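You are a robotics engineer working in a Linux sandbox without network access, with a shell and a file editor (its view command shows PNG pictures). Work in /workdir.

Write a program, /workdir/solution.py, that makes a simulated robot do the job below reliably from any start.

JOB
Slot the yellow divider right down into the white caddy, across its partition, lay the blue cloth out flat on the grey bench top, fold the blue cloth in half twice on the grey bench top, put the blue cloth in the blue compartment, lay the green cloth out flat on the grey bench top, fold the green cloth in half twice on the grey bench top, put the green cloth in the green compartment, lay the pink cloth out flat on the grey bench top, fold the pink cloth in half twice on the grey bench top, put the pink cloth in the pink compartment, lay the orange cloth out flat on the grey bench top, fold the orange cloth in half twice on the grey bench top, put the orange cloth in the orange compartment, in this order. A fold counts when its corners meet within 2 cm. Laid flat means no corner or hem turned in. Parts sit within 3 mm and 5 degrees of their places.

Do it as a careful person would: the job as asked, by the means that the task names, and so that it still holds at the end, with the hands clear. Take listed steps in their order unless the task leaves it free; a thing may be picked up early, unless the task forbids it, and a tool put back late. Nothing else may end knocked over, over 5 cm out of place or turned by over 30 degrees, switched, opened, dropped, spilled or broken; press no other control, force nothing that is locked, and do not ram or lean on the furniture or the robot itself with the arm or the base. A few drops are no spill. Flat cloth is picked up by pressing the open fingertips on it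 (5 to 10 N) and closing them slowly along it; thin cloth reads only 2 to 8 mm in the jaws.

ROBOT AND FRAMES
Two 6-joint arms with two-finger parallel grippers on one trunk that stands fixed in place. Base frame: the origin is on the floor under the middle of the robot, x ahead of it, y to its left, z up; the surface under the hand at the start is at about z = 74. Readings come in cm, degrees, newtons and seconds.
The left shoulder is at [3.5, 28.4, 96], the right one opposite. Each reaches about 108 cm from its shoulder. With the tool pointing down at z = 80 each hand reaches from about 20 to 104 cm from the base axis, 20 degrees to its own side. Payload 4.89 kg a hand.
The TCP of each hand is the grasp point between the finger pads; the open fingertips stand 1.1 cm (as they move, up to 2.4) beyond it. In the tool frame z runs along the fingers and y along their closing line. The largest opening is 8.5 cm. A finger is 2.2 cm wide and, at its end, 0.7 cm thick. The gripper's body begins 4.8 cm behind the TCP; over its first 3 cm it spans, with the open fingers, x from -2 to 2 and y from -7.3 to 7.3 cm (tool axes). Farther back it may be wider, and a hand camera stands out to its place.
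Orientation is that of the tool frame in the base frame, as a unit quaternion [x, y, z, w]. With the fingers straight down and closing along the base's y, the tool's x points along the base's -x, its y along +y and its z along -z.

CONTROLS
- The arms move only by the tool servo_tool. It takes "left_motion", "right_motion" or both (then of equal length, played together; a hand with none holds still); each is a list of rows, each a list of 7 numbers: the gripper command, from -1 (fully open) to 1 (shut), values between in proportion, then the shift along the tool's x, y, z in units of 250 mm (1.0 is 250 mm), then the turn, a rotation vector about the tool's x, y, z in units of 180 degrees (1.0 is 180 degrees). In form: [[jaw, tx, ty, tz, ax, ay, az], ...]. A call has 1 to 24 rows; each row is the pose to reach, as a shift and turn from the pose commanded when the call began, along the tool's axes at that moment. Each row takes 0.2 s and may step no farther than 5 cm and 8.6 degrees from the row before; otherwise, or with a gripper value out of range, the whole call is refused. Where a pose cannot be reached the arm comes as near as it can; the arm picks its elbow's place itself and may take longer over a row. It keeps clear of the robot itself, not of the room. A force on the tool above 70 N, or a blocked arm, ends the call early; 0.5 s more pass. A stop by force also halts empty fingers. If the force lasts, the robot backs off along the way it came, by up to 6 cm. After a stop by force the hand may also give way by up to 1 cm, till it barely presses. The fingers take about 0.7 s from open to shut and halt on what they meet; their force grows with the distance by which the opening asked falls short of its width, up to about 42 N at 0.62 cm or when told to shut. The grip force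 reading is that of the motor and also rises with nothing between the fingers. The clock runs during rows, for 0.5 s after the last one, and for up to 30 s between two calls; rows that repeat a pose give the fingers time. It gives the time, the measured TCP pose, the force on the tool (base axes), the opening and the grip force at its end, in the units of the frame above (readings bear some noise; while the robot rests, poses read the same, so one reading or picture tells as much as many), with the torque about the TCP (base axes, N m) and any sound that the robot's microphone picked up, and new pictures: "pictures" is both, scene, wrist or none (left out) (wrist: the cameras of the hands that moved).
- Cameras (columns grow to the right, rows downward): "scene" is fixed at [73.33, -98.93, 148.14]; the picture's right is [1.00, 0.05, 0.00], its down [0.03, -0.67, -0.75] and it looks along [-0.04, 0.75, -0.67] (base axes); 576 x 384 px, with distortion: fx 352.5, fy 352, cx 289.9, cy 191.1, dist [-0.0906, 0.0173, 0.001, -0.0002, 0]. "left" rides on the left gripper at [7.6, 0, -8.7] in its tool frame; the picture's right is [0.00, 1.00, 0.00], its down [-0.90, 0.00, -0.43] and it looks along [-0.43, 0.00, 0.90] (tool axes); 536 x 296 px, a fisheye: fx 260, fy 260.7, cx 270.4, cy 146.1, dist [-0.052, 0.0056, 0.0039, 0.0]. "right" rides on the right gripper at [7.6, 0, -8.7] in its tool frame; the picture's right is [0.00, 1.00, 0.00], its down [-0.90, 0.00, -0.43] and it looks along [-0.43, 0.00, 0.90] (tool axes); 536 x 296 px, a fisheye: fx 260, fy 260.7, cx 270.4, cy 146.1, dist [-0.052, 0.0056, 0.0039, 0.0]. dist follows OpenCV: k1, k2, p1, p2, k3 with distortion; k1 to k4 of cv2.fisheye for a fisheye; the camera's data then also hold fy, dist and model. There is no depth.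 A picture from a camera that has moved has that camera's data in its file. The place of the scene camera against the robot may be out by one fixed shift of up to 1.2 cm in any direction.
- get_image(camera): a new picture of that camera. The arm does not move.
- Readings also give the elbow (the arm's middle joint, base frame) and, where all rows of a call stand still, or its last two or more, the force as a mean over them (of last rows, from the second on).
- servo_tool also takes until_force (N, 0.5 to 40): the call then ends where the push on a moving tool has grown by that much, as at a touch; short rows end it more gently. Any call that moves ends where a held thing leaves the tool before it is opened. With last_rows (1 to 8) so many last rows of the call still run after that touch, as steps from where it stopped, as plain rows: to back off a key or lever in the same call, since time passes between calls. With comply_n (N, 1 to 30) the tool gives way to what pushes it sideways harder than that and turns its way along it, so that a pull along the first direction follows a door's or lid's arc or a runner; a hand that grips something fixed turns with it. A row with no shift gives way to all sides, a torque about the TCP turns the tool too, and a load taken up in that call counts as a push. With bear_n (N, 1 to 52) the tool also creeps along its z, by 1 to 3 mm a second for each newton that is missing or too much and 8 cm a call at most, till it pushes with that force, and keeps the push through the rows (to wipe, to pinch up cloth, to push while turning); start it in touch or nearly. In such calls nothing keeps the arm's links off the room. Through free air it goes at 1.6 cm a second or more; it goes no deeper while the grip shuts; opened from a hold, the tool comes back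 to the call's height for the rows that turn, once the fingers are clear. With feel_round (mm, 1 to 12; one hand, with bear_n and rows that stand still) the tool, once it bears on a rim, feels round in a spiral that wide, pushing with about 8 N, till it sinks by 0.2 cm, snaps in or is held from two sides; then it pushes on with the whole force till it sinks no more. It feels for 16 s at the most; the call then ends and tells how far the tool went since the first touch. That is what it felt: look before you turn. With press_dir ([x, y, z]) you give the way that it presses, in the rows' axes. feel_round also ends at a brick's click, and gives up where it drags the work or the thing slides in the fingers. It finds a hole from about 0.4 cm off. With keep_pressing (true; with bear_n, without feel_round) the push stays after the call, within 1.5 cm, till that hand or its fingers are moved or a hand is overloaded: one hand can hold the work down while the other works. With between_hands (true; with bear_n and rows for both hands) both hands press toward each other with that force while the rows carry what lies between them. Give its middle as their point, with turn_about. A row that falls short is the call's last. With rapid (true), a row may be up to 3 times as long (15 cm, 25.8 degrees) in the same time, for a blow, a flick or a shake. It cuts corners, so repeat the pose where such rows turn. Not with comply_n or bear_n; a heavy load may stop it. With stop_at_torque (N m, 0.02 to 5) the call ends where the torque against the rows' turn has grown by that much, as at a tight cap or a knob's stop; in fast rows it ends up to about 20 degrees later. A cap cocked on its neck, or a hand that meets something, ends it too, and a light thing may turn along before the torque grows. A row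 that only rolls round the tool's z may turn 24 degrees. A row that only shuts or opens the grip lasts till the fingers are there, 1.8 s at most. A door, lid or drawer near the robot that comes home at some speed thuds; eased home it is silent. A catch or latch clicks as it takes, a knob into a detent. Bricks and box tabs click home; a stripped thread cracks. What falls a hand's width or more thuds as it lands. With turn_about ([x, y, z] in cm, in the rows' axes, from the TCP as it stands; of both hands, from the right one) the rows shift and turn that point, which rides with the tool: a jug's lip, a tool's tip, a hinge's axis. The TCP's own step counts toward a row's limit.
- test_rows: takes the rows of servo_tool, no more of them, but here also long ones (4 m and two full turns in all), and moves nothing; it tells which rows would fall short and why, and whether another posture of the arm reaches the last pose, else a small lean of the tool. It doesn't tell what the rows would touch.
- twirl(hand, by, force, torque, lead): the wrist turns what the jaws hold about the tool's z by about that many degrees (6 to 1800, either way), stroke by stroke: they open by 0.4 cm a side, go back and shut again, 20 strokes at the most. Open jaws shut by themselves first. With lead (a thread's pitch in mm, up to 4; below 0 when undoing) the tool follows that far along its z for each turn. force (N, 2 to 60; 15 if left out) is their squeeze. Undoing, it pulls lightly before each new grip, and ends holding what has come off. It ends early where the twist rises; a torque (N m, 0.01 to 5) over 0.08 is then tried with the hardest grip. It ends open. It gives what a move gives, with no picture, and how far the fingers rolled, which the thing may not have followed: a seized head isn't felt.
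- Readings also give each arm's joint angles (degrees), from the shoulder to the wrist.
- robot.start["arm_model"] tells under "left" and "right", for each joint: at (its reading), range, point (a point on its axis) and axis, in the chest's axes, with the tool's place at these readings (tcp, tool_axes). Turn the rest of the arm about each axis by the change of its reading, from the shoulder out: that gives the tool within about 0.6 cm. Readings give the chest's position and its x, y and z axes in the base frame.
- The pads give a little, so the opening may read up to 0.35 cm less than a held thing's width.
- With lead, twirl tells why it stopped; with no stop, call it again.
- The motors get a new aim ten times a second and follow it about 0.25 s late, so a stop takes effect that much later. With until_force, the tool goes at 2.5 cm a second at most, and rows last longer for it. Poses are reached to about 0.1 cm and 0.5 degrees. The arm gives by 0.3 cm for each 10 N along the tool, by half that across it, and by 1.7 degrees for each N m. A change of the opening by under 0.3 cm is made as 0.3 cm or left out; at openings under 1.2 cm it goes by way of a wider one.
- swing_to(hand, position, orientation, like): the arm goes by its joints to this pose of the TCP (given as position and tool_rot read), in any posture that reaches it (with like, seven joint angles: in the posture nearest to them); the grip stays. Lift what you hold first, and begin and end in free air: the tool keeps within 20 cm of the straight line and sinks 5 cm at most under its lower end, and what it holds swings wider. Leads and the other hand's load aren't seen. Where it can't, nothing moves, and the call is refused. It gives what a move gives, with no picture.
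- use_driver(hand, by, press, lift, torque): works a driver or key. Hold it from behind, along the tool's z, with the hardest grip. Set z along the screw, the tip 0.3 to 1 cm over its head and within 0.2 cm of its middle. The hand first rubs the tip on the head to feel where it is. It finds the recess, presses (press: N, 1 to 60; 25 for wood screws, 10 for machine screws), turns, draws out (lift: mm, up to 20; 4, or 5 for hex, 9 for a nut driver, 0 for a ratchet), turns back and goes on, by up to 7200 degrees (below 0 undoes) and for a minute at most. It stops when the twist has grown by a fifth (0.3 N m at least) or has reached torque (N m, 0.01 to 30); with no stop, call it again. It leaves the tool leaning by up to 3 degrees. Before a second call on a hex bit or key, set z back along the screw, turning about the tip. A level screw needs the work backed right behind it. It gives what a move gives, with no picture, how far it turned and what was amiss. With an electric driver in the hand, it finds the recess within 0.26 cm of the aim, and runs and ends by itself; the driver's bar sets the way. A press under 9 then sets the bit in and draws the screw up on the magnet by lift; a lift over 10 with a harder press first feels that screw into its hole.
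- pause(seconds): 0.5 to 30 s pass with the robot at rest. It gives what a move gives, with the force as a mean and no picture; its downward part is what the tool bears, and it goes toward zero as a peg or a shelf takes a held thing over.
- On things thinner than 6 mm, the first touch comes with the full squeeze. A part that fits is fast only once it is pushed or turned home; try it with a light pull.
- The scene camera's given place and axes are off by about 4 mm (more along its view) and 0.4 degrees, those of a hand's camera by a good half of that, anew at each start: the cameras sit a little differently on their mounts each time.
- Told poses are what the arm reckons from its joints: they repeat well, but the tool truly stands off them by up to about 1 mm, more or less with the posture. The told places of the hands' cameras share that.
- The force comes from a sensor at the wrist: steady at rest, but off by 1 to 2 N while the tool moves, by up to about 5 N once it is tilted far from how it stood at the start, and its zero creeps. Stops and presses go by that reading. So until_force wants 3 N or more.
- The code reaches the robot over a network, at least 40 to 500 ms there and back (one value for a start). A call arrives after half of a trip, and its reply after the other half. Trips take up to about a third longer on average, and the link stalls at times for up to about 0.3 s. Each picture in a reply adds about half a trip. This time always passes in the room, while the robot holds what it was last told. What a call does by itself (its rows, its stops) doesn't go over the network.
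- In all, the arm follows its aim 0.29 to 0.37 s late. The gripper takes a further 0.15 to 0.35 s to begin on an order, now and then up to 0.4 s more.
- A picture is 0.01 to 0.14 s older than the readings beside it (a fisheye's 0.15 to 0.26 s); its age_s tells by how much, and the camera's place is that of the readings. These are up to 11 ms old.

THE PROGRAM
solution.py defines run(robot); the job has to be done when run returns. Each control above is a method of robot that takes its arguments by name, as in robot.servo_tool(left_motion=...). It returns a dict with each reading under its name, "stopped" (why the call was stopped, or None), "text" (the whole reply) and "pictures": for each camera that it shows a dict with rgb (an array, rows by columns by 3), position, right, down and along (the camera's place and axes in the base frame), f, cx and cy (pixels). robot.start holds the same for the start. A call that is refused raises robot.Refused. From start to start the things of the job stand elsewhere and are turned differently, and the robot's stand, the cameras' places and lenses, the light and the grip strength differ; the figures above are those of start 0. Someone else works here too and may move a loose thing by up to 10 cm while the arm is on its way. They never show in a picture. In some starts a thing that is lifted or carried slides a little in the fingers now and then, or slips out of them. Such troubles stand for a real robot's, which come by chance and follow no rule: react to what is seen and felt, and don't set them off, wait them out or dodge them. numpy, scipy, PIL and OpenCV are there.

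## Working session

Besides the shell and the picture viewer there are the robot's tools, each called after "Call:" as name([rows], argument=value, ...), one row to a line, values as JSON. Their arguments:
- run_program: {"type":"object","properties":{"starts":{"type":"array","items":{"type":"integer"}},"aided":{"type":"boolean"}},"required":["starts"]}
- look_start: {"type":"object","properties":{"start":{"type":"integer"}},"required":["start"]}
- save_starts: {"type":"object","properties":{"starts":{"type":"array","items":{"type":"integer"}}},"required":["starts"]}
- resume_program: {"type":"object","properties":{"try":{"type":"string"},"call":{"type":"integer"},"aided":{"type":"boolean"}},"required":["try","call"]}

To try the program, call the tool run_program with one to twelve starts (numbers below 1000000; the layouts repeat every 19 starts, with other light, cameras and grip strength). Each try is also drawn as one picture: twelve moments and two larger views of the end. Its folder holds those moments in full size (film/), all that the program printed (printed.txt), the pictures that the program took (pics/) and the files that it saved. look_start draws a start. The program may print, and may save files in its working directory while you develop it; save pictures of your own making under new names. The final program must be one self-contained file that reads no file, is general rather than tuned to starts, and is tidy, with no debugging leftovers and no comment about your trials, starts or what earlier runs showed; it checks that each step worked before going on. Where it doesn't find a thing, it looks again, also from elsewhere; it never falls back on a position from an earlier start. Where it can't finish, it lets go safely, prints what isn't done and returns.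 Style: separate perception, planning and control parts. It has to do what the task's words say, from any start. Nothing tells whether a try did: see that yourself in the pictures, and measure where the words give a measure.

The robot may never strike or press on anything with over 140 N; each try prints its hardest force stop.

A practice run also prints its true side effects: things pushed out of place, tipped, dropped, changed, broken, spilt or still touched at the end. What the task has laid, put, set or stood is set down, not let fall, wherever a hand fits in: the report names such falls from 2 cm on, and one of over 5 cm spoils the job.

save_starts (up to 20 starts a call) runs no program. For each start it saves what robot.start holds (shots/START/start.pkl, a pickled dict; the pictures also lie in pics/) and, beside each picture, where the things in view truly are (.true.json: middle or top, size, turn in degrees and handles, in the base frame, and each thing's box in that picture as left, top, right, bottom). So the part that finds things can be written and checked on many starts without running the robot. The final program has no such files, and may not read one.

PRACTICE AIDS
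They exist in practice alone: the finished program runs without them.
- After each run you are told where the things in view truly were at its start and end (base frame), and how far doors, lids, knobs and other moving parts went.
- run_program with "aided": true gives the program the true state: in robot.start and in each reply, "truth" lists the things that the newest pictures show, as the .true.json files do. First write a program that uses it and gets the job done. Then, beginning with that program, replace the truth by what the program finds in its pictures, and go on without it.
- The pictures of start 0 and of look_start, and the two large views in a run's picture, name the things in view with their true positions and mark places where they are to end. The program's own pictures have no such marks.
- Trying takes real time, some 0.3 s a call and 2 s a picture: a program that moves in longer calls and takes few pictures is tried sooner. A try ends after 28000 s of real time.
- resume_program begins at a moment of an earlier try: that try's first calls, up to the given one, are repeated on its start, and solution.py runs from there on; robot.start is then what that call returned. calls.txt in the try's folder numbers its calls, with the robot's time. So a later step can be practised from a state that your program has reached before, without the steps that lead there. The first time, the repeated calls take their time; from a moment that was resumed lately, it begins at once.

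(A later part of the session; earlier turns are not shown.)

```bash
cd /workdir && cat src/p6_hands.py src/p7_job.py
```

```text
class Hands:
    """What the hands do over the bench."""

    LAYER = 0.02  # what the jaws read for each layer of cloth

    def __init__(self, arms, reach):
        self.arms, self.reach = arms, reach

    def route(self, *stages):
        """The way to the first of some stages and on through the others; a hand that has no part in them rests."""
        now = self.arms.poses()
        route = self.reach.route(now, stages[0]) + [self.reach.with_rests(stage, now) for stage in stages[1:]]
        moving = [hand for hand in HANDS
                  if hand in stages[0] or not all(self.arms.is_at(hand, stage[hand]) for stage in route)]
        return [{hand: stage[hand] for hand in moving} for stage in route]

    def travel(self, *stages):
        self.arms.follow(self.route(*stages))

    def find(self, plans):
        """The first of some plans that the arms can carry out, or None."""
        likely = itertools.islice((plan for plan in plans if plan.suits(self.reach)), 40)
        return next((plan for plan in likely if self.arms.can_follow(self.route(*plan.landmarks(self.reach)))), None)

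    def choose(self, plans):
        plan = self.find(plans)
        if plan is None:
            raise Trouble("the arms cannot get at it")
        return plan

    def lifts(self, hands, *heights):
        return [{hand: now.raised(height) for hand, now in self.arms.poses(hands).items()} for height in heights]

    def holding(self, least=0.02):
        return [hand for hand in HANDS if self.arms.opening[hand] == 0 and self.arms.width(hand) > least]

    def check_hold(self, hands, least=0.02):
        if len(self.holding(least)) < len(hands):
            raise Trouble("the fingers hold nothing")

    def feel(self, hand, point, yaw, above=1.2, press=4):
        """Presses the shut fingertips on a surface at about a point. Gives the surface's height."""
        pose = touching(point, point[2], yaw)
        self.travel({hand: pose.raised(above)})
        self.arms.move([{hand: pose.raised(-1.0)}], step=0.25, until_force=press)
        self.arms.move(self.lifts([hand], 0, 0, 0), bear_n=press)
        return self.arms.pose(hand).tips[2]

    # ---- the divider ----

    def take(self, hand, grip):
        self.arms.follow([{hand: grip}], step=0.5, until_force=8)
        self.arms.shut([hand])
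        self.check_hold([hand])

    def carry(self, hand, goal):
        """Lifts what a hand holds straight up to a goal's height, and takes it there."""
        self.arms.follow([{hand: self.arms.pose(hand).at(z=goal.position[2])}, {hand: goal}, {hand: goal}], step=2)
        self.check_hold([hand])

    def slot(self, hand, seat):
        """Works the held divider down toward its seat. Gives how far above it the divider has stopped."""
        self.arms.move([{hand: pose} for pose in slotting(seat)], step=0.3, until_force=18)
        self.check_hold([hand])
        return self.arms.pose(hand).position[2] - divider_grip(seat).position[2]

    def put_back(self, hand, grip):
        self.carry(hand, grip.raised(7))
        self.arms.move([{hand: grip}], step=0.4, until_force=8)

    # ---- cloth ----

    def pinch(self, poses):
        """Presses the open fingertips on cloth, shuts them along it and lifts a little."""
        self.travel(*({hand: pose.raised(height) for hand, pose in poses.items()} for height in (0.9, 0.4, 0.18)))
        self.arms.shut(poses, rows=int(1.4 * max(pose.opening for pose in poses.values()) + 0.6), bear_n=7)
        self.arms.move(self.lifts(poses, 0.25, 0.3, 0.35, 0.5, 3))
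        self.check_hold(poses, 0.12)

    def lay(self, plan, opening=RELEASE):
        """Lays the hanging cloth down and lets go of it."""
        self.check_hold(plan.grips)
        self.arms.follow(plan.descent(), step=2.7)
        self.arms.open(plan.grips, opening)
        self.arms.move([plan.retreat(opening)], step=2)

    def spread(self, plan):
        """Lifts a cloth till it hangs free, and lays it down along the plan's track."""
        self.pinch(plan.grips)
        self.arms.follow(plan.ascent(self.reach), step=4)
        self.lay(self.stretch(plan) if len(plan.grips) == 2 else plan, 1.5)

    def stretch(self, plan):
        """Draws the hands apart till the cloth between them is just taut. Gives the plan for that span."""
        widest = replace(plan, track=plan.track.spanning(1.3 * CLOTH_SIDE))
        self.arms.move([widest.hanging()], step=0.2, until_force=3)
        left, right = self.arms.poses().values()
        return replace(plan, track=plan.track.spanning(norm(left.tips - right.tips) - 0.4))

    def stroke(self, plan):
        self.travel(*plan.approach())
        self.arms.follow(plan.push(), bear_n=5)

    def fold(self, plan):
        self.pinch(plan.grips)
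        self.arms.follow(plan.ascent(self.reach), step=2.7)
        self.lay(plan)

    def clamp(self, plan, layers):
        """Clamps overhanging corners, which have to be so many layers thick, and lifts them."""
        self.travel(plan.approach())
        self.arms.follow([plan.entry()], step=0.5, until_force=8)
        self.arms.follow(plan.closing())
        self.check_hold(plan.approach(), (layers - 0.5) * self.LAYER)
        self.arms.follow(plan.ascent(), step=2.7)

    def put_down(self, plan):
        """Lays the clamped cloth down and draws the fingers out."""
        self.check_hold(plan.retreat())
        self.arms.follow(plan.descent(), step=2)
        self.arms.open(plan.retreat(), RELEASE)
        self.arms.move([plan.retreat()], step=1)

    def let_go(self, spot):
        """Opens and clears the hands. A cloth that hangs from them is first laid down about a spot."""
        held = self.arms.poses(self.holding())
        if any(pose.tips[2] > spot[2] + 5 for pose in held.values()):
            shift = spot - np.mean([pose.tips for pose in held.values()], 0)
            stages = [{hand: self.reach.drawn_in(hand, pose.but(position=pose.position + by)) for hand, pose in held.items()}
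                      for by in (at_height(shift, 0) - [7, 0, 0], shift + [7, 0, 2])]
            self.arms.move(self.route(*stages), step=2.7)
        self.arms.open(HANDS, 3.0)
        self.arms.move([{hand: self.reach.drawn_in(hand, now.raised(8)) for hand, now in self.arms.poses().items()}])


class Lookout:
    """Takes the hands' cameras to where they are needed, and keeps what they have shown."""

    def __init__(self, hands):
        self.hands, self.arms, self.reach = hands, hands.arms, hands.reach
        self.bench = BenchMap()
        self.caddy = None
        self.bare_labels = set(CLOTHS)
        self.hand = "right"  # the leading hand, which is the one on the caddy's side

    @property
    def z(self):
        return self.reach.bench_z

    def look_from(self, hand, pose):
        pose = self.reach.drawn_in(hand, pose)
        self.arms.move(self.hands.route({hand: pose}, {hand: pose}))
        return self.arms.look(hand)

    def look_down(self, xy, height):
        """Takes a picture from over a place, with the leading hand where it can get there."""
        options = {hand: self.reach.lookout(hand, xy, self.z + height, self.arms.pose(hand).yaw) for hand in HANDS}
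        hand = min(HANDS, key=lambda hand: options[hand][0] + 5 * (hand != self.hand))
        view = self.look_from(hand, options[hand][1] or self.reach.rest(hand))
        if self.caddy:
            self.bench.update(view, self.z)
        return view

    def search(self, name, spot, first_views):
        """Gives what 'spot' finds in the first picture that shows it, looking over the whole bench if need be."""
        further = (self.look_down(xy, 50) for xy in ((60, -40), (75, -15), (45, -15), (45, 25), (75, 25)))
        for view in itertools.chain(first_views, further):
            found = spot(view)
            if found:
                return found, view
        raise Trouble(f"the {name} is nowhere to be seen")

    def note_caddy(self, caddy):
        self.caddy = caddy
        self.bench.solids["caddy"] = rectangle(caddy.position, caddy.yaw, CADDY_SIDE + 2, CADDY_SIDE + 2)

    def see_caddy(self):
        caddy, view = self.search("caddy", lambda view: spot_caddy(view, self.z),
                                  [self.look_down(self.caddy.position[:2], 42)])
        if self.bare_labels:
            self.note_caddy(measure_caddy([view], caddy, self.bare_labels)[0])
        elif norm(caddy.position - self.caddy.position) > 1.5:
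            self.note_caddy(caddy)
        return view

    def survey(self):
        """Finds the caddy, and from it the bench's height and the true place of the leading hand's camera."""
        self.note_caddy(self.search("caddy", lambda view: spot_caddy(view, self.z), [self.arms.look("scene")])[0])
        self.hand = min(HANDS, key=lambda hand: norm(self.caddy.position - self.reach.base[hand]))
        views, side = [self.see_caddy()], SIDE[self.hand]
        for inward, height, yaw, lean in ((8, 32, 90, -22), (0, 20, 0, -18), (-4, 30, -90, -22), (34, 30, -90, 8)):
            place = self.caddy.position[:2] - [0, side * inward]
            views.append(self.look_from(self.hand, viewpoint(place, self.z + height, -side * yaw, lean)))
        caddy, _ = measure_caddy(views, self.caddy, calibrate=True, height_leeway=5)
        floor = self.hands.feel(self.hand, caddy.to_base([*LABELS["blue"], 0]), 0.0)
        caddy, self.arms.mount_error[self.hand] = measure_caddy(
            views, Placed(at_height(caddy.position, floor), caddy.yaw), calibrate=True)
        self.note_caddy(caddy)
        self.reach.bench_z = floor - CADDY_FLOOR
        return views

    def see_divider(self):
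        """Measures the caddy, and the divider in its stand."""
        views = self.survey()
        divider, _ = self.search("upright divider", lambda view: spot_divider(view, self.z + 5.8), views)
        divider = measure_divider(views, replace(divider, yaw=wrap(divider.yaw, 180)))
        self.bench.solids["stand"] = rectangle(divider.position, divider.yaw, *STAND_SIZE)
        return divider

    @cached_property
    def edge(self):
        """The bench's near edge."""
        rough = Placed(np.array([self.bench.near_edge(), 0.0, self.z]), 0.0)
        views = (self.look_down(rough.to_base([4, along, 0])[:2], 30) for along in (0, 15))
        return self.search("bench's edge", lambda view: measure_edge(view, rough), views)[0]

    def see_cloth(self, colour, height, thickness, near=None):
        """Looks at a cloth, from elsewhere if need be, till its whole outline shows. None if it isn't on the bench."""
        elsewhere = [(55, 0), (75, 25), (75, -25), (50, 35)]
        cloth = None
        for _ in range(7):
            near = self.bench.place_of(colour) if near is None else near
            if near is None and not elsewhere:
                break
            near = elsewhere.pop(0) if near is None else near
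            cloth = find_cloth(self.look_down(near, height), colour, self.z + thickness, near, self.bench.solids["caddy"])
            if cloth and cloth.whole:
                break
            near, height = cloth and cloth.middle, min(height + 5, 55)
        return cloth


# ======================================================================================
# The job
# ======================================================================================

class Step:
    def __init__(self, lookout):
        self.lookout, self.hands, self.arms, self.reach = lookout, lookout.hands, lookout.arms, lookout.reach


class DividerStep(Step):
    """Takes the divider from its stand and slots it into the caddy."""

    name = "slotting the divider into the caddy"

    def do(self):
        divider = None
        for _ in range(5):
            try:
                self.carry_in(divider or self.lookout.see_divider())
            except Trouble as trouble:
                print(f"The divider needs another go: {trouble}.")
            divider = self.feel_in_slot() if self.lookout.caddy else None
            if divider and abs(divider_seat(self.lookout.caddy).to_own(divider.to_base(DIVIDER_ENDS))[:, 2]).max() < 0.3:
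                return
        raise Trouble("the divider would not go home")

    def holds(self, view):
        return divider_in_place(view, divider_seat(self.lookout.caddy))

    def carry_in(self, divider):
        """Carries the divider into its slot, or back to where it stood if it doesn't go in."""
        hand, caddy = self.lookout.hand, self.lookout.caddy
        if not divider_in_place(self.lookout.look_from(hand, divider_grip(divider, 3.0).raised(4)), divider):
            raise Trouble("it has been moved")
        try:
            self.hands.take(hand, divider_grip(divider, 3.0))
            self.hands.carry(hand, slotting(divider_seat(caddy))[0])
            view = self.arms.look(hand)
            if sum(label_in_place(view, caddy, colour) for colour in CLOTHS) < 2:
                raise Trouble("the caddy has been moved")
            if self.hands.slot(hand, divider_seat(caddy)) > 0.6:
                raise Trouble("it has not found its slot")
        except Trouble:
            if self.hands.holding():
                self.hands.put_back(hand, divider_grip(divider))
            raise
        finally:
            self.arms.open([hand], 3.0)

    def feel_in_slot(self):
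        """The divider's pose, from a press on either end, if it stands in its slot. Otherwise None."""
        if not self.holds(self.lookout.see_caddy()):
            return None
        hand, seat = self.lookout.hand, divider_seat(self.lookout.caddy)
        tops = seat.to_base(DIVIDER_ENDS + [0, 0, DIVIDER_SIZE[2] / 2])
        near, far = (self.hands.feel(hand, top, seat.yaw - 90 * SIDE[hand], CADDY_HEIGHT + 0.5) - top[2] for top in tops)
        return Placed(seat.to_base([0, 0, (near + far) / 2]), seat.yaw, heading([norm(tops[1] - tops[0]), near - far]))


class ClothStep(Step):
    """Lays a cloth out, folds it twice and puts it away. Where a part of that turns out badly, it starts afresh."""

    MOST_ATTEMPTS, MOST_MOVES = 7, 45
    PATIENCE = 4  # after so many fruitless spreads with two hands the cloth is hung from one corner

    def __init__(self, lookout, colour):
        super().__init__(lookout)
        self.colour = colour
        self.name = f"laying out, folding and putting away the {colour} cloth"
        self.moves = iter(range(self.MOST_MOVES))
        self.patience = self.PATIENCE
        self.clearings = 3  # how often another cloth may yet be laid aside
        self.slides = 6  # how often this one may yet be drawn back from the bench's edge
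        self.leeway = 0.0  # how much of the checks' safety margin is given up
        self.near = None  # where the cloth was last laid down
        self.laid = np.zeros(2)  # the way that it was laid down
        self.shunned = []  # the places where pinching it is of no use
        self.stroked = []  # the hems that have been stroked out since

    def do(self):
        for attempt in range(self.MOST_ATTEMPTS):
            self.leeway = 0.07 * attempt
            try:
                return self.stow(self.fold_again(self.fold(self.lay_flat())))
            except Trouble as trouble:
                self.recover(trouble)
        raise Trouble(f"the {self.colour} cloth went wrong time after time")

    def holds(self, view):
        return label_covered(view, self.lookout.caddy, self.colour)

    def recover(self, trouble):
        print(f"The {self.colour} cloth needs another go: {trouble}.")
        self.hands.let_go(self.spot())

    def room(self):
        return Room(self.lookout.bench, self.colour)

    def spot(self):
        return work_spot(self.room(), self.reach)

    def note_laid(self, spot, plan):
        self.lookout.bench.forget(self.colour)
        self.near, self.laid, self.shunned, self.stroked = spot[:2], plan.track.way, [], []

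    def see(self, height, thickness):
        cloth = self.lookout.see_cloth(self.colour, height, thickness, self.near)
        if cloth is None:
            raise Trouble("it is not on the bench")
        return cloth

    # ---- laying out ----

    def lay_flat(self):
        """Spreads and smooths the cloth till nothing is turned in. Gives the flat cloth."""
        limit = 0.05
        for _ in self.moves:
            try:
                cloth = self.lookout.see_cloth(self.colour, 38 if self.near is None else 48, 0.15, self.near)
                if cloth is None:
                    self.take_out()
                    continue
                if cloth.opened > 0.8 or cloth.opened > 0.66 and cloth.dent() < 2.5:
                    if self.slide_back(cloth):
                        continue
                    limit, self.patience = min(limit + 0.04, 0.4), self.PATIENCE
                    if cloth.unevenness() > (limit if self.stroked else -0.25) and self.stroke(cloth):
                        continue
                    if cloth.unevenness() <= limit:
                        return cloth
                if not self.make_room():
                    self.spread(cloth, self.spot())
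            except Trouble as trouble:
                self.recover(trouble)
        raise Trouble("it would not lie flat")

    def spread(self, cloth, spot):
        most_hands = 2 if self.patience > 0 else 1
        plan = self.hands.choose(spreads(cloth, spot, self.reach, self.room(), self.shunned, self.laid, most_hands))
        try:
            self.hands.spread(plan)
        except Trouble:
            missed = [hand for hand in plan.grips if hand not in self.hands.holding(0.12)]
            self.shunned += [plan.grips[hand].xy for hand in missed or plan.grips]
            raise
        self.patience = self.patience - 1 if len(plan.grips) == 2 else self.PATIENCE
        self.note_laid(spot, plan)

    def slide_back(self, cloth):
        """Draws the cloth away from the bench's edge. Gives whether that was needed."""
        plan = sliding_back(cloth, self.spot(), self.room())
        if plan is None or self.slides == 0:
            return False
        self.slides -= 1
        self.hands.stroke(self.hands.choose([plan]))
        return True

    def stroke(self, cloth):
        """Strokes out the hem that needs it most. Gives whether there was one to be tried."""
        hems = hems_to_stroke(cloth, self.laid, self.stroked)
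        if hems:
            self.stroked.append(hems[0].outward)
            self.hands.stroke(self.hands.choose(strokings(hems[0], self.reach.bench_z)))
        return bool(hems)

    def make_room(self):
        """Lays another cloth aside if it lies where this one is to be laid out. Gives whether there was one."""
        spot = self.spot()
        others = set(self.lookout.bench.cloths_in(rectangle(spot, 0, CLOTH_SIDE, CLOTH_SIDE))) - {self.colour}
        if not others or self.clearings == 0:
            return False
        self.clearings -= 1
        other = ClothStep(self.lookout, min(others))
        cloth, room = other.see(42, 0.15), other.room()
        plan = self.hands.choose(spreads(cloth, spot, self.reach, room, [], other.laid, 1))
        self.hands.pinch(plan.grips)
        self.arms.follow(plan.ascent(self.reach)[:1], step=4)
        self.hands.let_go(place_aside(spot, room))
        self.lookout.look_down(spot[:2] + [15, 0], 48)
        return True

    def take_out(self):
        """Takes the cloth out of the caddy and lays it on the bench."""
        view, spot = self.lookout.see_caddy(), self.spot()
        caddy = self.lookout.caddy
        for place in places_in_caddy(view, caddy, self.colour):
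            if all(norm(place[:2] - tried) > 2 for tried in self.shunned):
                self.shunned.append(place[:2])
                bites = [(place, direction(caddy.yaw + by), direction(caddy.yaw + by + 90)) for by in (0, 90)]
                plan = self.hands.choose(one_hand_spreads(bites, spot, self.reach, self.room()))
                self.hands.spread(plan)
                self.lookout.bare_labels.add(self.colour)
                return self.note_laid(spot, plan)
        raise Trouble("it is nowhere to be seen")

    # ---- folding and putting away ----

    def fold(self, flat):
        spot = self.spot()
        plan = self.hands.choose(first_folds(flat, spot, self.room(), self.laid))
        self.hands.fold(plan)
        self.note_laid(spot, plan)
        cloth = self.see(42, 0.4)
        self.shunned = [corner for corner in cloth.frame if (corner - cloth.middle) @ self.laid > 0]
        if cloth.first_fold_error(self.laid) > self.leeway:
            raise Trouble("the corners of the first fold don't meet")
        return cloth

    def slide_out(self, frame, wings, planner):
        """Slides a folded cloth till its frame's first side overhangs the bench's edge, at a place that suits a planner.

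        Gives the planner's plan for the cloth as it then lies.
        """
        edge = self.lookout.edge
        berth = next((berth for berth in berths(frame, edge, self.room(), wings) if self.hands.find(planner(berth))), None)
        if berth is None:
            raise Trouble("the arms cannot work at the bench's edge")
        for _ in range(3):
            self.hands.stroke(self.hands.choose(slidings(frame, berth, self.reach, self.lookout.hand)))
            self.lookout.bench.forget(self.colour)
            self.near = berth.mean(0)
            frame = unbent(self.see(38, 0.4).frame, berth)
            if (abs(frame - berth)[:2] < [0.45, 2.0]).all():
                return self.hands.choose(planner(frame))
        raise Trouble("it would not slide to the bench's edge")

    def fold_again(self, doubled):
        """Gives the direction in which the cloth's four own corners then lie."""
        frames = [np.roll(doubled.frame, -k, 0) for k in np.argsort(doubled.sides)[:2]]
        plan = self.slide_out(min(frames, key=lambda frame: frame[:2, 0].sum()), 21,
                              lambda frame: second_folds(frame, self.lookout.edge))
        self.hands.clamp(plan, 2)
        self.hands.put_down(plan)
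        return plan

    def stow(self, open_corner):
        hand, caddy = self.lookout.hand, self.lookout.caddy
        cloth = self.see(30, 0.7)
        if cloth.second_fold_error(open_corner) > self.leeway:
            raise Trouble("the corners of the second fold don't meet")
        frame = np.roll(cloth.frame, HANDS.index(hand) - np.argmax(cloth.frame @ open_corner), 0)
        plan = self.slide_out(frame, 10, lambda frame: stowings(frame, self.lookout.edge, hand, caddy, self.colour, self.reach))
        self.hands.clamp(plan, 4)
        if not label_in_place(self.arms.look(hand), caddy, self.colour):
            self.hands.let_go(self.spot())
            self.lookout.see_caddy()
            raise Trouble("the caddy has been moved")
        self.hands.put_down(plan)
        self.lookout.bench.forget(self.colour)
        self.lookout.bare_labels.discard(self.colour)
        view = self.lookout.look_down(plan.goal.origin[:2], 30)
        if stowing_error(view, caddy, self.colour, plan.goal.way) > 2 * self.leeway:
            self.take_out()
            raise Trouble("it did not stay folded in its compartment")


def run(robot):
    lookout = Lookout(Hands(Arms(robot), Reach(robot.start)))
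    steps = [DividerStep(lookout)] + [ClothStep(lookout, colour) for colour in CLOTHS]
    done = []
    try:
        for step in steps:
            step.do()
            done.append(step)
        view = lookout.see_caddy()
        done = [step for step in steps if step.holds(view)]
    except Trouble as trouble:
        print(f"Giving up: {trouble}.")
    with contextlib.suppress(Trouble):
        lookout.hands.travel(lookout.reach.with_rests({}, lookout.arms.poses()))
    undone = [step.name for step in steps if step not in done]
    print("Not done: " + "; ".join(undone) + "." if undone else "The job is done.")
```

```bash
cd /workdir && cat src/p3_plan.py src/p5_control.py
```

```text
# ======================================================================================
# Planning
# ======================================================================================

POINTING_DOWN = np.diag([-1.0, 1.0, -1.0])
CAMERA_IN_TOOL = np.array([7.6, 0.0, -8.7])
FINGERTIP_HALF_SIZE = np.array([1.1, 0.7])
FINGER_RISE = 1.3  # how far the fingertips draw back as they open


@dataclass(frozen=True)
class Pose:
    """A pose of a hand. At yaw 0 and lean 0 the fingers point down and close along the base's y;
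    a positive lean swings them away from the hand's camera."""
    position: np.ndarray
    yaw: float = 0.0
    lean: float = 0.0
    opening: float = FULL_OPENING
    roll: float = 0.0

    @classmethod
    def of(cls, position, axes, rough_yaw, opening):
        yaw, pitch, roll = Rotation.from_matrix(axes @ POINTING_DOWN).as_euler("ZYX", degrees=True)
        return cls(np.array(position, float), wrap(yaw, about=rough_yaw), -pitch, opening, roll)

    @property
    def axes(self):
        return turn("ZYX", [self.yaw, -self.lean, self.roll]) @ POINTING_DOWN

    @property
    def xy(self):
        return self.position[:2]

    @property
    def tips(self):
        return self.position + (FINGERTIP - FINGER_RISE * (self.opening / FULL_OPENING) ** 2) * self.axes[:, 2]

    def but(self, **changes):
        return replace(self, **changes)

    def at(self, xy=None, z=None):
        return self.but(position=at_height(self.xy if xy is None else xy, self.position[2] if z is None else z))

    def raised(self, by):
        return self.at(z=self.position[2] + by)

    def spun(self, by):
        """The pose turned about the hand's own axis."""
        return Pose.of(self.position, self.axes @ turn("z", -by), self.yaw + by, self.opening)

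    def toward(self, other, share):
        return Pose(*(a + share * (b - a) for a, b in zip(vars(self).values(), vars(other).values())))


def touching(xy, z, yaw, opening=0.0, tilt=(0.0, 0.0)):
    """The pose that has the fingertips over a place and their lowest edge at a height.

    'tilt' points the way that the wrist leans; its length is the angle.
    """
    pose = Pose(at_height(xy, z), yaw, -direction(yaw) @ tilt, opening, -leftward(direction(yaw)) @ tilt)
    edge = abs(pose.axes[2, :2]) @ (FINGERTIP_HALF_SIZE + [0, opening / 2])
    return pose.but(position=2 * pose.position - pose.tips).raised(edge)


def viewpoint(xy, z, yaw=0.0, lean=-14.0):
    """The pose that puts the hand's camera over a place, which then shows clear of the fingers."""
    pose = Pose(at_height(xy, z), yaw, lean)
    return pose.but(position=pose.position - pose.axes @ CAMERA_IN_TOOL)


class Reach:
    """A simple model of the two arms: what they reach and how near they come to each other."""

    def __init__(self, start):
        self.bench_z = NOMINAL_BENCH_Z
        self.base = {}
        for hand in HANDS:
            model = start["arm_model"][hand]
            joints = np.array(model["point"]) + start["chest position"]
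            tcp = np.array(model["tcp"]) + start["chest position"]
            sideways = np.array(model["axis"][1])
            in_plane = joints - np.outer(joints @ sideways, sideways)
            self.base[hand] = joints[0]
            self.length = norm(in_plane[3] - in_plane[1]) + norm(in_plane[4] - in_plane[3])
            self.offset = abs((joints[5] - joints[0]) @ sideways)
            self.hand_length = abs((joints[5] - tcp) @ model["axis"][6])
            self.wrist_length = abs((joints[6] - joints[5]) @ model["axis"][5])

    def wrist(self, pose):
        return pose.position - self.hand_length * pose.axes[:, 2]

    def bearing(self, hand, xy):
        """The heading of the arm's plane; the hand can turn nearly half a turn either way from it."""
        ray = np.asarray(xy)[:2] - self.base[hand][:2]
        return heading(ray) + SIDE[hand] * np.degrees(np.arcsin(min(1.0, self.offset / norm(ray))))

    def spare(self, hand, pose):
        """How much of the arm's length is left over in this pose."""
        ray = self.wrist(pose) - self.base[hand]
        forward = np.sqrt(max(norm(ray[:2]) ** 2 - self.offset ** 2, 0.0)) - self.wrist_length
        return self.length - np.hypot(forward, ray[2])

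    def reaches(self, hand, pose):
        wrist = self.wrist(pose)
        return (wrist[0] > self.base[hand][0] + 16.5 and self.spare(hand, pose) > 2.5
                and abs(pose.yaw - self.bearing(hand, wrist)) < 165)

    def allows(self, *stages):
        return all(all(self.reaches(*item) for item in poses.items()) and self.gap(self.with_rests(poses)) > 1.5
                   for poses in stages)

    def passes(self, first, last):
        """Whether the arms keep clear of each other on the straight way between two pairs of poses."""
        least = min(3.3, self.gap(first), max(self.gap(last), 1.5)) - 0.3
        return all(self.gap({hand: first[hand].toward(last[hand], share) for hand in HANDS}) > least
                   for share in np.linspace(0.1, 1, 10))

    def drawn_in(self, hand, pose):
        """The pose, moved toward the arm's base as far as it takes to reach it with ease."""
        for _ in range(60):
            if self.spare(hand, pose) > 4:
                break
            pose = pose.at(pose.xy + unit(self.base[hand][:2] - pose.xy))
        return pose

    def balls(self, hand, pose):
        """Middles and radii of balls that cover the hand, its camera, the wrist and the forearm."""
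        wrist = self.wrist(pose)
        forward = at_height(direction(self.bearing(hand, wrist)), 0)
        outward = SIDE[hand] * at_height(leftward(forward), 0)
        bend = wrist - self.wrist_length * forward
        spread = 2.0 + pose.opening / 3
        in_tool = [(0, pose.opening / 2, 0), (0, -pose.opening / 2, 0), (0, spread, -6), (0, -spread, -6),
                   CAMERA_IN_TOOL, (0, 0, -12), (0, 0, -18)]
        on_arm = [wrist, (wrist + bend) / 2, bend, bend + 6 * outward]
        on_arm += [bend + self.offset * outward - back * forward for back in (0, 8, 16)]
        middles = np.vstack([pose.position + np.array(in_tool) @ pose.axes.T, on_arm])
        return middles, np.array([2.0, 2.0, 2.8, 2.8, 3.2, 4.8, 4.8] + [5.0] * len(on_arm))

    def gap(self, poses):
        """The least distance between the two arms."""
        (a, radii_a), (b, radii_b) = (self.balls(hand, poses[hand]) for hand in HANDS)
        return float((norm(a[:, None] - b) - radii_a[:, None] - radii_b).min())

    def rest(self, hand, yaw=0.0):
        """A pose out of the way of the other hand and of its camera."""
        return Pose(at_height(self.base[hand][:2] + [40.0, SIDE[hand] * 8.0], self.bench_z + 30),
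                    float(np.clip(yaw, -120, 120)))

    def with_rests(self, poses, now=None):
        return {hand: poses.get(hand) or self.rest(hand, now[hand].yaw if now else 0.0) for hand in HANDS}

    def route(self, now, goals):
        """The stages that take the hands to goals, over the things on the bench and round each other."""
        goals = self.with_rests(goals, now)
        clear = self.bench_z + FINGERTIP + 7
        first, last = ({hand: pose.at(z=max(pose.position[2], clear)) for hand, pose in poses.items()}
                       for poses in (now, goals))
        ways = [[]] + [[{**first, hand: last[hand]}] for hand in HANDS]
        for hand in HANDS:
            aside = self.rest(hand, first[hand].yaw)
            ways.append([{**first, hand: aside}, {**last, hand: aside}])
        apart = [self.with_rests({}, poses) for poses in (first, last)]
        via = next((via for via in ways if all(map(self.passes, [first] + via, via + [last]))), apart)
        stages = [first]
        for stage in (*via, last):
            midway = {hand: stages[-1][hand].toward(stage[hand], 0.5) for hand in HANDS}
            if min(self.spare(*item) for item in midway.items()) < 2.5:
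                stages.append({hand: self.drawn_in(hand, pose) for hand, pose in midway.items()})
            stages.append(stage)
        return stages + [goals]

    def lookout(self, hand, xy, z, yaw):
        """The pose, turned as little as may be from a yaw, from which a hand looks down on a place."""
        wished = [viewpoint(xy, z, angle) for angle in range(-120, 121, 30)]
        options = [(self.drawn_in(hand, pose), pose) for pose in wished]
        return min(((norm(pose.xy - wish.xy) + abs(pose.yaw - yaw) / 30, pose) for pose, wish in options
                    if self.allows({hand: pose})), key=lambda option: option[0], default=(np.inf, None))


# ======================================================================================
# Control
# ======================================================================================

class Arms:
    """Moves the hands through poses of the base frame, and takes pictures."""

    MOST_ROWS = 24

    def __init__(self, robot):
        self.robot = robot
        self.reply = robot.start
        self.opening = {hand: self.width(hand) if self.width(hand) > 1.0 else 0.0 for hand in HANDS}
        self.tint = {}
        self.mount_error = {}

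    def width(self, hand):
        return min(self.reply[f"{hand}_gripper_width"], FULL_OPENING)

    def pose(self, hand):
        axes = Rotation.from_quat(self.reply[f"{hand}_tool_rot"]).as_matrix()
        joints = self.reply[f"{hand}_joint angles"]
        return Pose.of(self.reply[f"{hand}_position"], axes, SIDE[hand] * (joints[-1] - joints[0]), self.opening[hand])

    def poses(self, hands=HANDS):
        return {hand: self.pose(hand) for hand in hands}

    def view_of(self, camera, picture):
        if camera not in self.tint:
            self.tint[camera] = View.tint_of(picture)
        return View(picture, self.tint[camera], self.mount_error.get(camera))

    def look(self, camera):
        return self.view_of(camera, self.robot.get_image(camera=camera)["pictures"][camera])

    def jaw_command(self, opening):
        return 1 - 2 * np.clip(opening, LEAST_OPENING, FULL_OPENING) / FULL_OPENING if opening > 0.01 else 1.0

    def rows(self, paths):
        """The controls' arguments for equally long lists of poses, one row for each."""
        motions = {}
        for hand, now in self.poses(paths).items():
            rows, turned = motions.setdefault(f"{hand}_motion", []), np.zeros(3)
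            for pose in paths[hand]:
                short = Rotation.from_matrix(now.axes.T @ pose.axes).as_rotvec() / np.pi
                long = short - 2 * unit(short)
                turned = short if norm(short - turned) <= norm(long - turned) else long
                shift = now.axes.T @ (pose.position - now.position) / 25.0
                rows.append(np.r_[self.jaw_command(pose.opening), shift, turned].tolist())
        return motions

    def paths(self, stages, step, step_turn=8.0):
        """Divides the straight ways between stages into rows. Each stage gives poses for the same hands."""
        paths = {hand: [pose] for hand, pose in self.poses(stages[0]).items()}
        for stage in stages:
            legs = {hand: (paths[hand][-1], stage[hand]) for hand in paths}
            count = int(np.ceil(max(max(norm(b.position - a.position) / step, 1,
                                        np.hypot(abs(b.yaw - a.yaw) + abs(b.roll - a.roll), b.lean - a.lean) / step_turn)
                                    for a, b in legs.values())))
            for hand, (a, b) in legs.items():
                paths[hand] += [a.toward(b, (row + 1) / count) for row in range(count)]
        return {hand: path[1:] for hand, path in paths.items()}

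    def can_follow(self, stages):
        """Asks the robot whether the arms would get through the stages."""
        paths = {hand: path[:self.MOST_ROWS] for hand, path in self.paths(stages, 100, 120).items()}
        try:
            reply = self.robot.test_rows(**self.rows(paths))
        except self.robot.Refused:
            return True
        return not any(f"{hand} hand would fall short" in reply for hand in HANDS)

    def play(self, paths, **options):
        """Plays equally long lists of poses. Gives why it stopped, or None."""
        try:
            self.reply = self.robot.servo_tool(**self.rows(paths), **options)
        except self.robot.Refused as refusal:
            raise Trouble(f"a move was refused ({refusal})") from refusal
        for hand, path in paths.items():
            self.opening[hand] = path[-1].opening
        return self.reply["stopped"]

    def move(self, stages, step=4.5, **options):
        """Moves hands together along straight lines through stages. Gives why it stopped, or None."""
        paths = self.paths(stages, step)
        while any(paths.values()):
            part = {hand: path[:self.MOST_ROWS] for hand, path in paths.items()}
            stopped, done = self.play(part, **options), self.MOST_ROWS
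            if stopped and "left the tool" in stopped and any(self.opening[hand] > 0 for hand in part):
                done = int(np.argmin(sum(norm([pose.position for pose in path] - self.pose(hand).position)
                                         for hand, path in part.items())))
            elif stopped:
                return stopped
            elif "bear_n" not in options and not self.arrive({hand: path[-1] for hand, path in part.items()}, step):
                return "a hand fell short of its goal"
            paths = {hand: path[done:] for hand, path in paths.items()}
        return None

    def is_at(self, hand, goal):
        now = self.pose(hand)
        return norm(now.position - goal.position) < 1.0 and abs(now.yaw - goal.yaw) + abs(now.lean - goal.lean) < 5

    def arrive(self, goals, step):
        """Whether the hands are at their goals, or get there at a second go."""
        if not all(self.is_at(*item) for item in goals.items()):
            self.play({hand: path[:self.MOST_ROWS] for hand, path in self.paths([goals] * 2, step).items()})
        return all(self.is_at(*item) for item in goals.items())

    def follow(self, stages, **options):
        """A move that has to reach its end."""
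        stopped = self.move(stages, **options)
        if stopped:
            raise Trouble(stopped)

    def shut(self, hands, rows=3, **options):
        """Shuts the fingers in even steps, with the hands at rest."""
        return self.play({hand: [now.but(opening=width) for width in
                                 (*np.linspace(now.opening, LEAST_OPENING, rows), 0.0, 0.0)]
                          for hand, now in self.poses(hands).items()}, **options)

    def open(self, hands, opening):
        self.play({hand: [now.but(opening=opening)] * 2 for hand, now in self.poses(hands).items()})
```

```bash
cd /workdir && cat src/p2_cloth.py; cat src/eh.txt src/x32.py
```

```text
# ---- the cloths and the room on the bench ----------------------------------------------

@dataclass
class Corner:
    """A corner of a cloth's outline."""
    tip: np.ndarray
    ahead: np.ndarray  # the way its side runs, anticlockwise round the cloth
    behind: np.ndarray  # the way its other side runs
    straight: tuple  # how far each of these two sides runs straight
    place: float  # how far along the outline it lies
    promise: float  # how much it looks like one of the cloth's own four corners, lying flat
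    pointed: float  # 1 for a right or sharp angle, less for a blunt one


@dataclass
class Hem:
    """A side of a cloth that lies nearly flat."""
    ends: np.ndarray
    outward: np.ndarray
    short: np.ndarray  # at either end, how much of the cloth's length is missing between this side and the opposite one
    nicks: np.ndarray  # at either end, how much of the corner is missing


class Cloth:
    """A cloth's outline as seen from above."""

    STEP = 0.2

    def __init__(self, outline, top):
        self.top = top
        outline = ndimage.gaussian_filter1d(outline, 1.5, axis=0, mode="wrap")
        run = np.r_[0, np.cumsum(norm(np.roll(outline, -1, 0) - outline))]
        self.perimeter = run[-1]
        places = np.arange(0, self.perimeter, self.STEP)
        self.outline = np.stack([np.interp(places, run[:-1], c, period=self.perimeter) for c in outline.T], -1)
        self.area = area(self.outline)
        self.opened = self.area / CLOTH_SIDE ** 2
        self.middle = centroid(self.outline)
        outward = -leftward(unit(np.roll(self.outline, -2, 0) - np.roll(self.outline, 2, 0)))
        self.whole = bool(top.read(top.seen, self.outline + 0.5 * outward).min() > 0.5)
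        beside, beyond = (top.read(top.hsv[..., 2], self.outline + gap * outward) for gap in (0.7, 2.0))
        self.shadow = np.clip(1 - beside / (beyond + 1e-6), 0, 0.3)

    def stretch_of(self, index, start, end):
        """The indices of the outline between two distances from one of its points."""
        return (index + np.round(np.linspace(start, end, int(abs(end - start) / self.STEP) + 1) / self.STEP)
                ).astype(int) % len(self.outline)

    def corners(self):
        reach = int(1.6 / self.STEP)
        ahead = np.roll(self.outline, -reach, 0) - self.outline
        before = self.outline - np.roll(self.outline, reach, 0)
        bend = np.degrees(np.arctan2(cross(before, ahead), (before * ahead).sum(1)))
        peaks = (bend > 30) & (bend == ndimage.maximum_filter1d(bend, 2 * reach + 1, mode="wrap"))
        return [self.corner_at(index) for index in np.flatnonzero(peaks)]

    def corner_at(self, index):
        lines, straight, roughness = [], [], 0.0
        for sense in (1, -1):
            near = self.outline[self.stretch_of(index, 0.8 * sense, 3.8 * sense)]
            point, way = fit_line(near)
            lines.append((point, way))
            roughness = max(roughness, cross(way, near - point).std())
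            far = self.outline[self.stretch_of(index, 0.8 * sense, CLOTH_SIDE * sense)] - point
            astray = abs(cross(way, far)) > 0.25 + 0.08 * (far @ way)
            straight.append(0.8 + self.STEP * np.argmax(np.r_[astray, True]))
        (_, ahead), (_, behind) = lines
        angle = np.degrees(np.arctan2(cross(ahead, behind), ahead @ behind)) % 360
        tip = crossing(*lines) if 60 < angle < 135 else self.outline[index]
        blunt = norm(tip - self.outline[index])
        shadow = self.shadow[self.stretch_of(index, -4, 4)].mean()
        doubt = (((angle - 90) / 14) ** 2 + (roughness / 0.11) ** 2 + (max(blunt - 0.4, 0) / 0.7) ** 2
                 + (max(shadow - 0.01, 0) / 0.04) ** 2 + (3 / min(straight)) ** 2)
        return Corner(tip if blunt < 1.2 else self.outline[index], ahead, behind, tuple(straight),
                      index * self.STEP, float(1 / (1 + doubt / 3) ** 2), float(np.clip((145 - angle) / 45, 0, 1)))

    @cached_property
    def frame(self):
        """The corners, anticlockwise, of the four straight sides that fit the outline best."""
        box = rectangle(*bounding_box(self.outline))
        sides = []
        for a, b in zip(box, np.roll(box, -1, 0)):
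            point, way = a, unit(b - a)
            share = (self.outline - a) @ way / norm(b - a)
            for tolerance in (1.2, 0.5, 0.3):
                near = (abs(cross(way, self.outline - point)) < tolerance) & (abs(share - 0.5) < 0.4)
                if near.sum() * self.STEP > 0.3 * norm(b - a):
                    point, way = fit_line(self.outline[near][np.argsort(share[near])])
            sides.append((point, way))
        return np.array([crossing(sides[k - 1], sides[k]) for k in range(4)])

    @property
    def sides(self):
        return norm(np.roll(self.frame, -1, 0) - self.frame)

    def dent(self):
        """How far the outline strays from its frame."""
        return max(abs(depth_inside(self.outline, point)) for point in along_sides(self.frame, 12))

    def unevenness(self):
        """By how much the outline falls short of that of a flat cloth; zero or less if nothing is turned in."""
        diagonals = np.ptp(self.outline @ unit(self.frame[:2] - self.frame[2:]).T, axis=0)
        return max(CLOTH_SIDE - 1.0 - self.sides.min(), self.dent() - 1.0, np.sqrt(2) * CLOTH_SIDE - 1.9 - diagonals.min())

    def hems(self):
        for k in range(4):
            a, b, c, d = np.roll(self.frame, -k, 0)
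            yield Hem(np.array([a, b]), -leftward(unit(b - a)), np.clip(CLOTH_SIDE - 0.3 - norm([d - a, c - b]), 0, 4),
                      np.array([max(-depth_inside(self.outline, end), 0) for end in (a, b)]))

    def stagger(self, toward):
        """How far apart the layers of a folded cloth end at the corner that lies toward a direction."""
        before, corner, after = np.roll(self.frame, 1 - np.argmax(self.frame @ toward), 0)[:3]
        near = self.outline[norm(self.outline - corner) < 9]
        ways = unit(corner - before), unit(corner - after)
        tips = [near[np.argmax(near @ (outward + 0.25 * along))] for outward, along in (ways, ways[::-1])]
        return float(norm(tips[0] - tips[1]))

    def first_fold_error(self, crease):
        """By how much the outline falls short of that of a well doubled cloth; zero or less if the corners meet."""
        stagger = max(self.stagger(sense * leftward(crease) - crease) for sense in (1, -1))
        widths, lengths = np.sort(self.sides).reshape(2, 2)
        return max(lengths[1] - CLOTH_SIDE - 0.65, CLOTH_SIDE - 1.5 - lengths[0], widths[1] - CLOTH_SIDE / 2 - 0.75,
                   stagger - 1.4, self.dent() - 1.3)

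    def rumple(self):
        """How sharply the shade changes well inside the outline, as it does round a flap that lies on top."""
        slope = ndimage.gaussian_gradient_magnitude(np.log(self.top.rgb.sum(-1) + 1e-3), 1.5) / self.top.cell
        inner = ndimage.binary_erosion(self.top.filled(self.outline), iterations=round(3.1 / self.top.cell))
        return float(np.percentile(slope[inner], 97)) if inner.any() else np.inf

    def second_fold_error(self, open_corner):
        """The same for a cloth that is folded twice."""
        return max(self.sides.max() - CLOTH_SIDE / 2 - 0.42, self.stagger(open_corner) - 1.5, self.dent() - 1.2,
                   5 * (self.rumple() - 0.2))


def fit_line(points):
    """A point on the line through the points, and the way that they run along it."""
    middle = points.mean(0)
    way = np.linalg.svd(points - middle, full_matrices=False)[2][0]
    return middle, way if way @ (points[-1] - points[0]) >= 0 else -way


def crossing(first, second):
    (p, u), (q, v) = first, second
    return p + u * cross(q - p, v) / cross(u, v)


def find_cloth(view, colour, z, near, ignore=None):
    """The cloth of a colour near a place, or None. What lies in the polygon 'ignore' is left out."""
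    top = TopView(view, z, near, 30, 0.12)
    wanted = ~top.filled(ignore) if ignore is not None else True
    core = top.mask(colour) & wanted
    rough = top.outlines(core, 45)
    if not rough:
        return None
    patch = top.filled(rough[0])
    hue, saturation = COLOURS[colour][0], np.median(top.hsv[..., 1][patch & core])
    mask = (abs(wrap(top.hsv[..., 0] - hue)) < COLOURS[colour][1] + 4) & (top.hsv[..., 1] > 0.5 * saturation)
    mask &= ndimage.binary_dilation(patch, iterations=12) & wanted
    return Cloth(top.outlines(ndimage.binary_closing(mask | patch & ndimage.binary_erosion(patch, iterations=4),
                                                     iterations=2), 0)[0], top)


def stowing_error(view, caddy, colour, open_corner):
    """By how much a cloth falls short of lying folded within its compartment. Its outline takes in its label."""
    middle = caddy.to_base([*LABELS[colour], 0.3])
    cloth = find_cloth(view, colour, middle[2], middle)
    if cloth is None or not label_covered(view, caddy, colour):
        return np.inf
    farthest = abs(caddy.to_own(at_height(cloth.outline, middle[2]))[:, :2] - LABELS[colour]).max()
    return max(farthest - 9.2, cloth.sides.max() - 14.8, cloth.stagger(open_corner) - 1.4)


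def places_in_caddy(view, caddy, colour):
    """The places, clear of the caddy's walls, that show a cloth's colour; those off its own label first."""
    places = [place for label in sorted(LABELS, key=lambda label: label == colour) for place in on_label(label, 5)]
    return [caddy.to_base(place) for place in places
            if view.share_of(colour, caddy.to_base(at_height(along_sides(rectangle(place, 0, 3, 3), 3), 0.5))) > 0.8]


def measure_edge(view, rough):
    """The bench's edge, from the steepest fall in brightness about a rough guess, or None. Its x axis points inward."""
    grid = np.stack(np.meshgrid(np.arange(-4, 4.01, 0.1), np.arange(-25, 25.01, 0.5), indexing="ij"), -1)
    points = rough.to_base(at_height(grid, 0))
    pixels = view.project(points)
    hsv = cv2.cvtColor(view.sample(pixels), cv2.COLOR_RGB2HSV)
    rise = ndimage.gaussian_filter(hsv[..., 2] * (1 - hsv[..., 1]), (1.5, 1), order=(1, 0))
    bare = (view.sees(pixels) & ~view.behind_fingers(pixels)).all(0) & (hsv[-25:, :, 1].mean(0) < 0.12)
    found = points[rise.argmax(0), np.arange(len(bare)), :2][bare]
    point, way = np.median(found, 0) if len(found) else 0, direction(rough.yaw + 90)
    for tolerance in (1.0, 0.4, 0.2):
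        near = abs(cross(way, found - point)) < tolerance
        if near.sum() < 25:
            return None
        point, way = fit_line(found[near])
    return Placed(at_height(crossing((point, way), (np.zeros(2), direction(0))), rough.position[2]), heading(way) - 90)


class BenchMap:
    """What covers the bench, kept up to date from the pictures."""

    CENTRE, HALF, CELL = (65.0, 0.0), 70, 0.5

    def __init__(self):
        steps = np.arange(int(2 * self.HALF / self.CELL) + 1) * self.CELL - self.HALF
        self.xy = self.CENTRE + np.stack(np.meshgrid(steps, steps, indexing="ij"), -1)
        self.known, self.blocked = np.zeros((2, len(steps), len(steps)), bool)
        self.cloths = {colour: self.known.copy() for colour in CLOTHS}
        self.solids = {}  # the outlines of the caddy and of the divider's stand

    def cells(self, polygon):
        points = np.round((polygon - self.xy[0, 0]) / self.CELL).astype(np.int32)[:, ::-1]
        return cv2.fillPoly(np.zeros(self.known.shape, np.uint8), [points.copy()], 1) > 0

    def update(self, view, bench_z):
        top = TopView(view, bench_z, self.CENTRE, self.HALF, self.CELL)
        seen = top.seen & (norm(self.xy - view.position[:2]) < view.position[2] - bench_z)
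        self.known |= seen
        bare, outside = seen.copy(), ~self.cells(self.solids["caddy"])
        for colour, layer in self.cloths.items():
            cloth = ndimage.binary_opening(top.mask(colour) & outside, iterations=2)
            layer[seen] = ndimage.binary_fill_holes(ndimage.binary_dilation(cloth, iterations=2))[seen]
            bare &= ~layer
        self.blocked[bare] = ((top.hsv[..., 1] > 0.14) | (top.hsv[..., 2] < 0.64))[bare]

    def near_edge(self):
        """Where, seen from the caddy toward the robot, the bench ends."""
        x, y = np.moveaxis(self.xy, -1, 0)
        counted = self.known & (abs(y) < 25) & (x < self.solids["caddy"][:, 0].min() + 3)
        mostly_floor = (self.blocked & counted).sum(1) > np.maximum(0.7 * counted.sum(1), 20 / self.CELL)
        return x[mostly_floor].max(initial=0)

    def place_of(self, colour):
        patches, count = ndimage.label(self.cloths[colour])
        sizes = np.bincount(patches.ravel())[1:] * self.CELL ** 2
        return self.xy[patches == 1 + np.argmax(sizes)].mean(0) if count and sizes.max() > 60 else None

    def forget(self, colour):
        self.cloths[colour][:] = False

    def cloths_in(self, polygon):
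        inside = self.cells(polygon)
        return [colour for colour, layer in self.cloths.items() if layer[inside].sum() * self.CELL ** 2 > 25]


class Room:
    """What is in one cloth's way on the bench: other cloths less so than hard things and the bench's end."""

    def __init__(self, bench, colour):
        self.bench = bench
        hard = [ndimage.binary_opening(bench.blocked | ~bench.known, iterations=2), bench.xy[..., 0] <= bench.near_edge(),
                *map(bench.cells, bench.solids.values())]
        soft = [layer for other, layer in bench.cloths.items() if other != colour]
        self.hindrance = np.float32(np.any(soft, 0) + 2.0 * np.any(hard, 0))

    def crowding(self, polygon):
        return self.hindrance[self.bench.cells(polygon)].sum() * self.bench.CELL ** 2

    def is_hard(self, polygon):
        return self.hindrance[self.bench.cells(polygon)].max(initial=0) > 1

    def fingers_fit(self, place):
        return (self.crowding(rectangle(place, 0, 8, 8)) < 110
                and all(depth_inside(outline, place) < -3.2 for outline in self.bench.solids.values()))


OFFS = [(0,0),(0,5),(-5,0),(-15,0),(-10,0),(0,10),(5,0),(-10,5),(0,-5),(5,5),(-10,-5),(5,-10)]
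def prelude(robot):
    lo = Lookout(Hands(Arms(robot), Reach(robot.start))); lo.survey(); lo.bench.solids["stand"] = rectangle(lo.caddy.position + [0, 21, 0], 0, 34, 5)
    s = ClothStep(lo, "blue"); s.moves = iter(range(6)); s.leeway = 5
    s.near = np.array(TRUTH["blue cloth"]["centre"][:2])
    return lo, s
def first(s):
    H = s.hands
    c = s.lay_flat()
    spot = s.spot(); plan = H.choose(first_folds(c, spot, s.room(), s.laid)); note_sides(s.colour, plan, 1)
    H.fold(plan); s.note_laid(spot, plan)
    return s.see(42, 0.4)
_un = Cloth.unevenness
Cloth.unevenness = lambda self: _un(self) - 0.3 * (_un(self) > 0)
def report(s, tag, open_corner, *more):
    cloth = s.see(30, 0.7); e = cloth.second_fold_error(open_corner)
    print("\nRES", tag, _N[0], *more, layers("blue", s.laid), f"E{e:.1f}", "top", round(TRUTH["blue cloth"]["top_z"] - 74, 1)); return cloth
def run(robot):
    try: trial(Spy(robot))
    except Stop: print("VAR STOP")
    except Exception: print("RES", _tb.format_exc()[-130:].replace("\n", " "))
def layers(colour, way):
    c = corners_of(colour)[order()][[1, 0, 3, 2]]; m = np.array(TRUTH[colour + " cloth"]["centre"]); q = c[:3, :2] - c[3, :2]
    lat = leftward(way) * np.sign((c[:, :2].mean(0) - m[:2]) @ leftward(way))
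    return f"M {norm(c[:, None, :2] - c[:, :2]).max():.1f} {norm(c[:, None] - c).max():.1f} {fmt(q @ way)}{fmt(q @ lat)} z{fmt(c[:, 2] - 74)}"
def trial(robot):
    global OVERHANG, SWING
    k = OFFS.index(which(robot)); OVERHANG = (1.8, 2.1, 2.4)[k % 3]; end = k % 2
    lo, s = prelude(robot); H, A = s.hands, s.arms
    doubled = first(s); edge = lo.edge; xe = 42.5 + OFFS[k][0]; ref = [0]
    def state(tag, *hands, n=4):
        for h in hands: A.look(h)
        c = (corners_of("blue") - [xe, 0, 74])[order()]
        if tag == "slid": ref[0] = c[2, 1]
        print("\nRES  ", tag, _N[0], *[A.width(h) for h in hands], *map(fmt, ((c - [0, ref[0], 0]) * [1, ref[1], 1])[:n]))
    frames = [np.roll(doubled.frame, -k, 0) for k in np.argsort(doubled.sides)[:2]]; frame = sorted(frames, key=lambda frame: frame[:2, 1].sum())[end]
    open_corner = unit([1, np.sign((frame[1] - frame[0]) @ s.laid)]); oh = HANDS[int(open_corner[1] < 0)]; ref.append(-SIDE[oh])
    plan = s.slide_out(frame, 21, lambda frame: second_folds(frame, edge))
    print("\nRES", OVERHANG, "edge", round(edge.position[0] - xe, 2), plan.tilt, plan.tracks[0].splay, oh)
    LAY[2] = corners_of("blue")[:, 0] - xe - 9; state("slid")
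    H.travel(plan.approach()); A.follow([plan.entry()], step=0.5, until_force=8); A.look(oh)
    A.follow(plan.closing()); state("shut", oh, n=2)
    A.follow(plan.ascent(), step=2.7); A.look(OTHER[oh])
    H.put_down(plan)
    s.laid = direction(0); s.near = s.near + [6, 0]; cloth = report(s, "FLIP", open_corner)
    c = corners_of("blue")
    if norm(c[:, None] - c).max() > 5: return
    hand, caddy = "right", lo.caddy; ref[1] = 1
    frame = np.roll(cloth.frame, 1 - np.argmax(cloth.frame @ open_corner), 0)
    plan = s.slide_out(frame, 10, lambda frame: stowings(frame, edge, hand, caddy, "blue", s.reach)); state("slid")
    H.travel(plan.approach()); A.follow([plan.entry()], step=0.5, until_force=8); A.look(hand)
    A.follow(plan.closing()); state("shut", hand)
    A.follow(plan.ascent(), step=2.7); label_in_place(A.look(hand), caddy, "blue")
    A.follow(plan.descent(), step=2); A.look(hand); w = A.width(hand)
    A.open([hand], RELEASE); A.move([plan.retreat()], step=1)
    mid = plan.goal.origin[:2]; E = stowing_error(lo.look_down(mid, 30), caddy, "blue", plan.goal.way)
    print("\nRES END", _N[0], plan.tilt, round(heading(-plan.tracks[0].way)), w, layers("blue", direction(0)), round(TRUTH["blue cloth"]["top_z"] - 74, 1), f"E{E:.1f}", fmt(np.array(TRUTH["blue cloth"]["centre"][:2]) - mid))
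```

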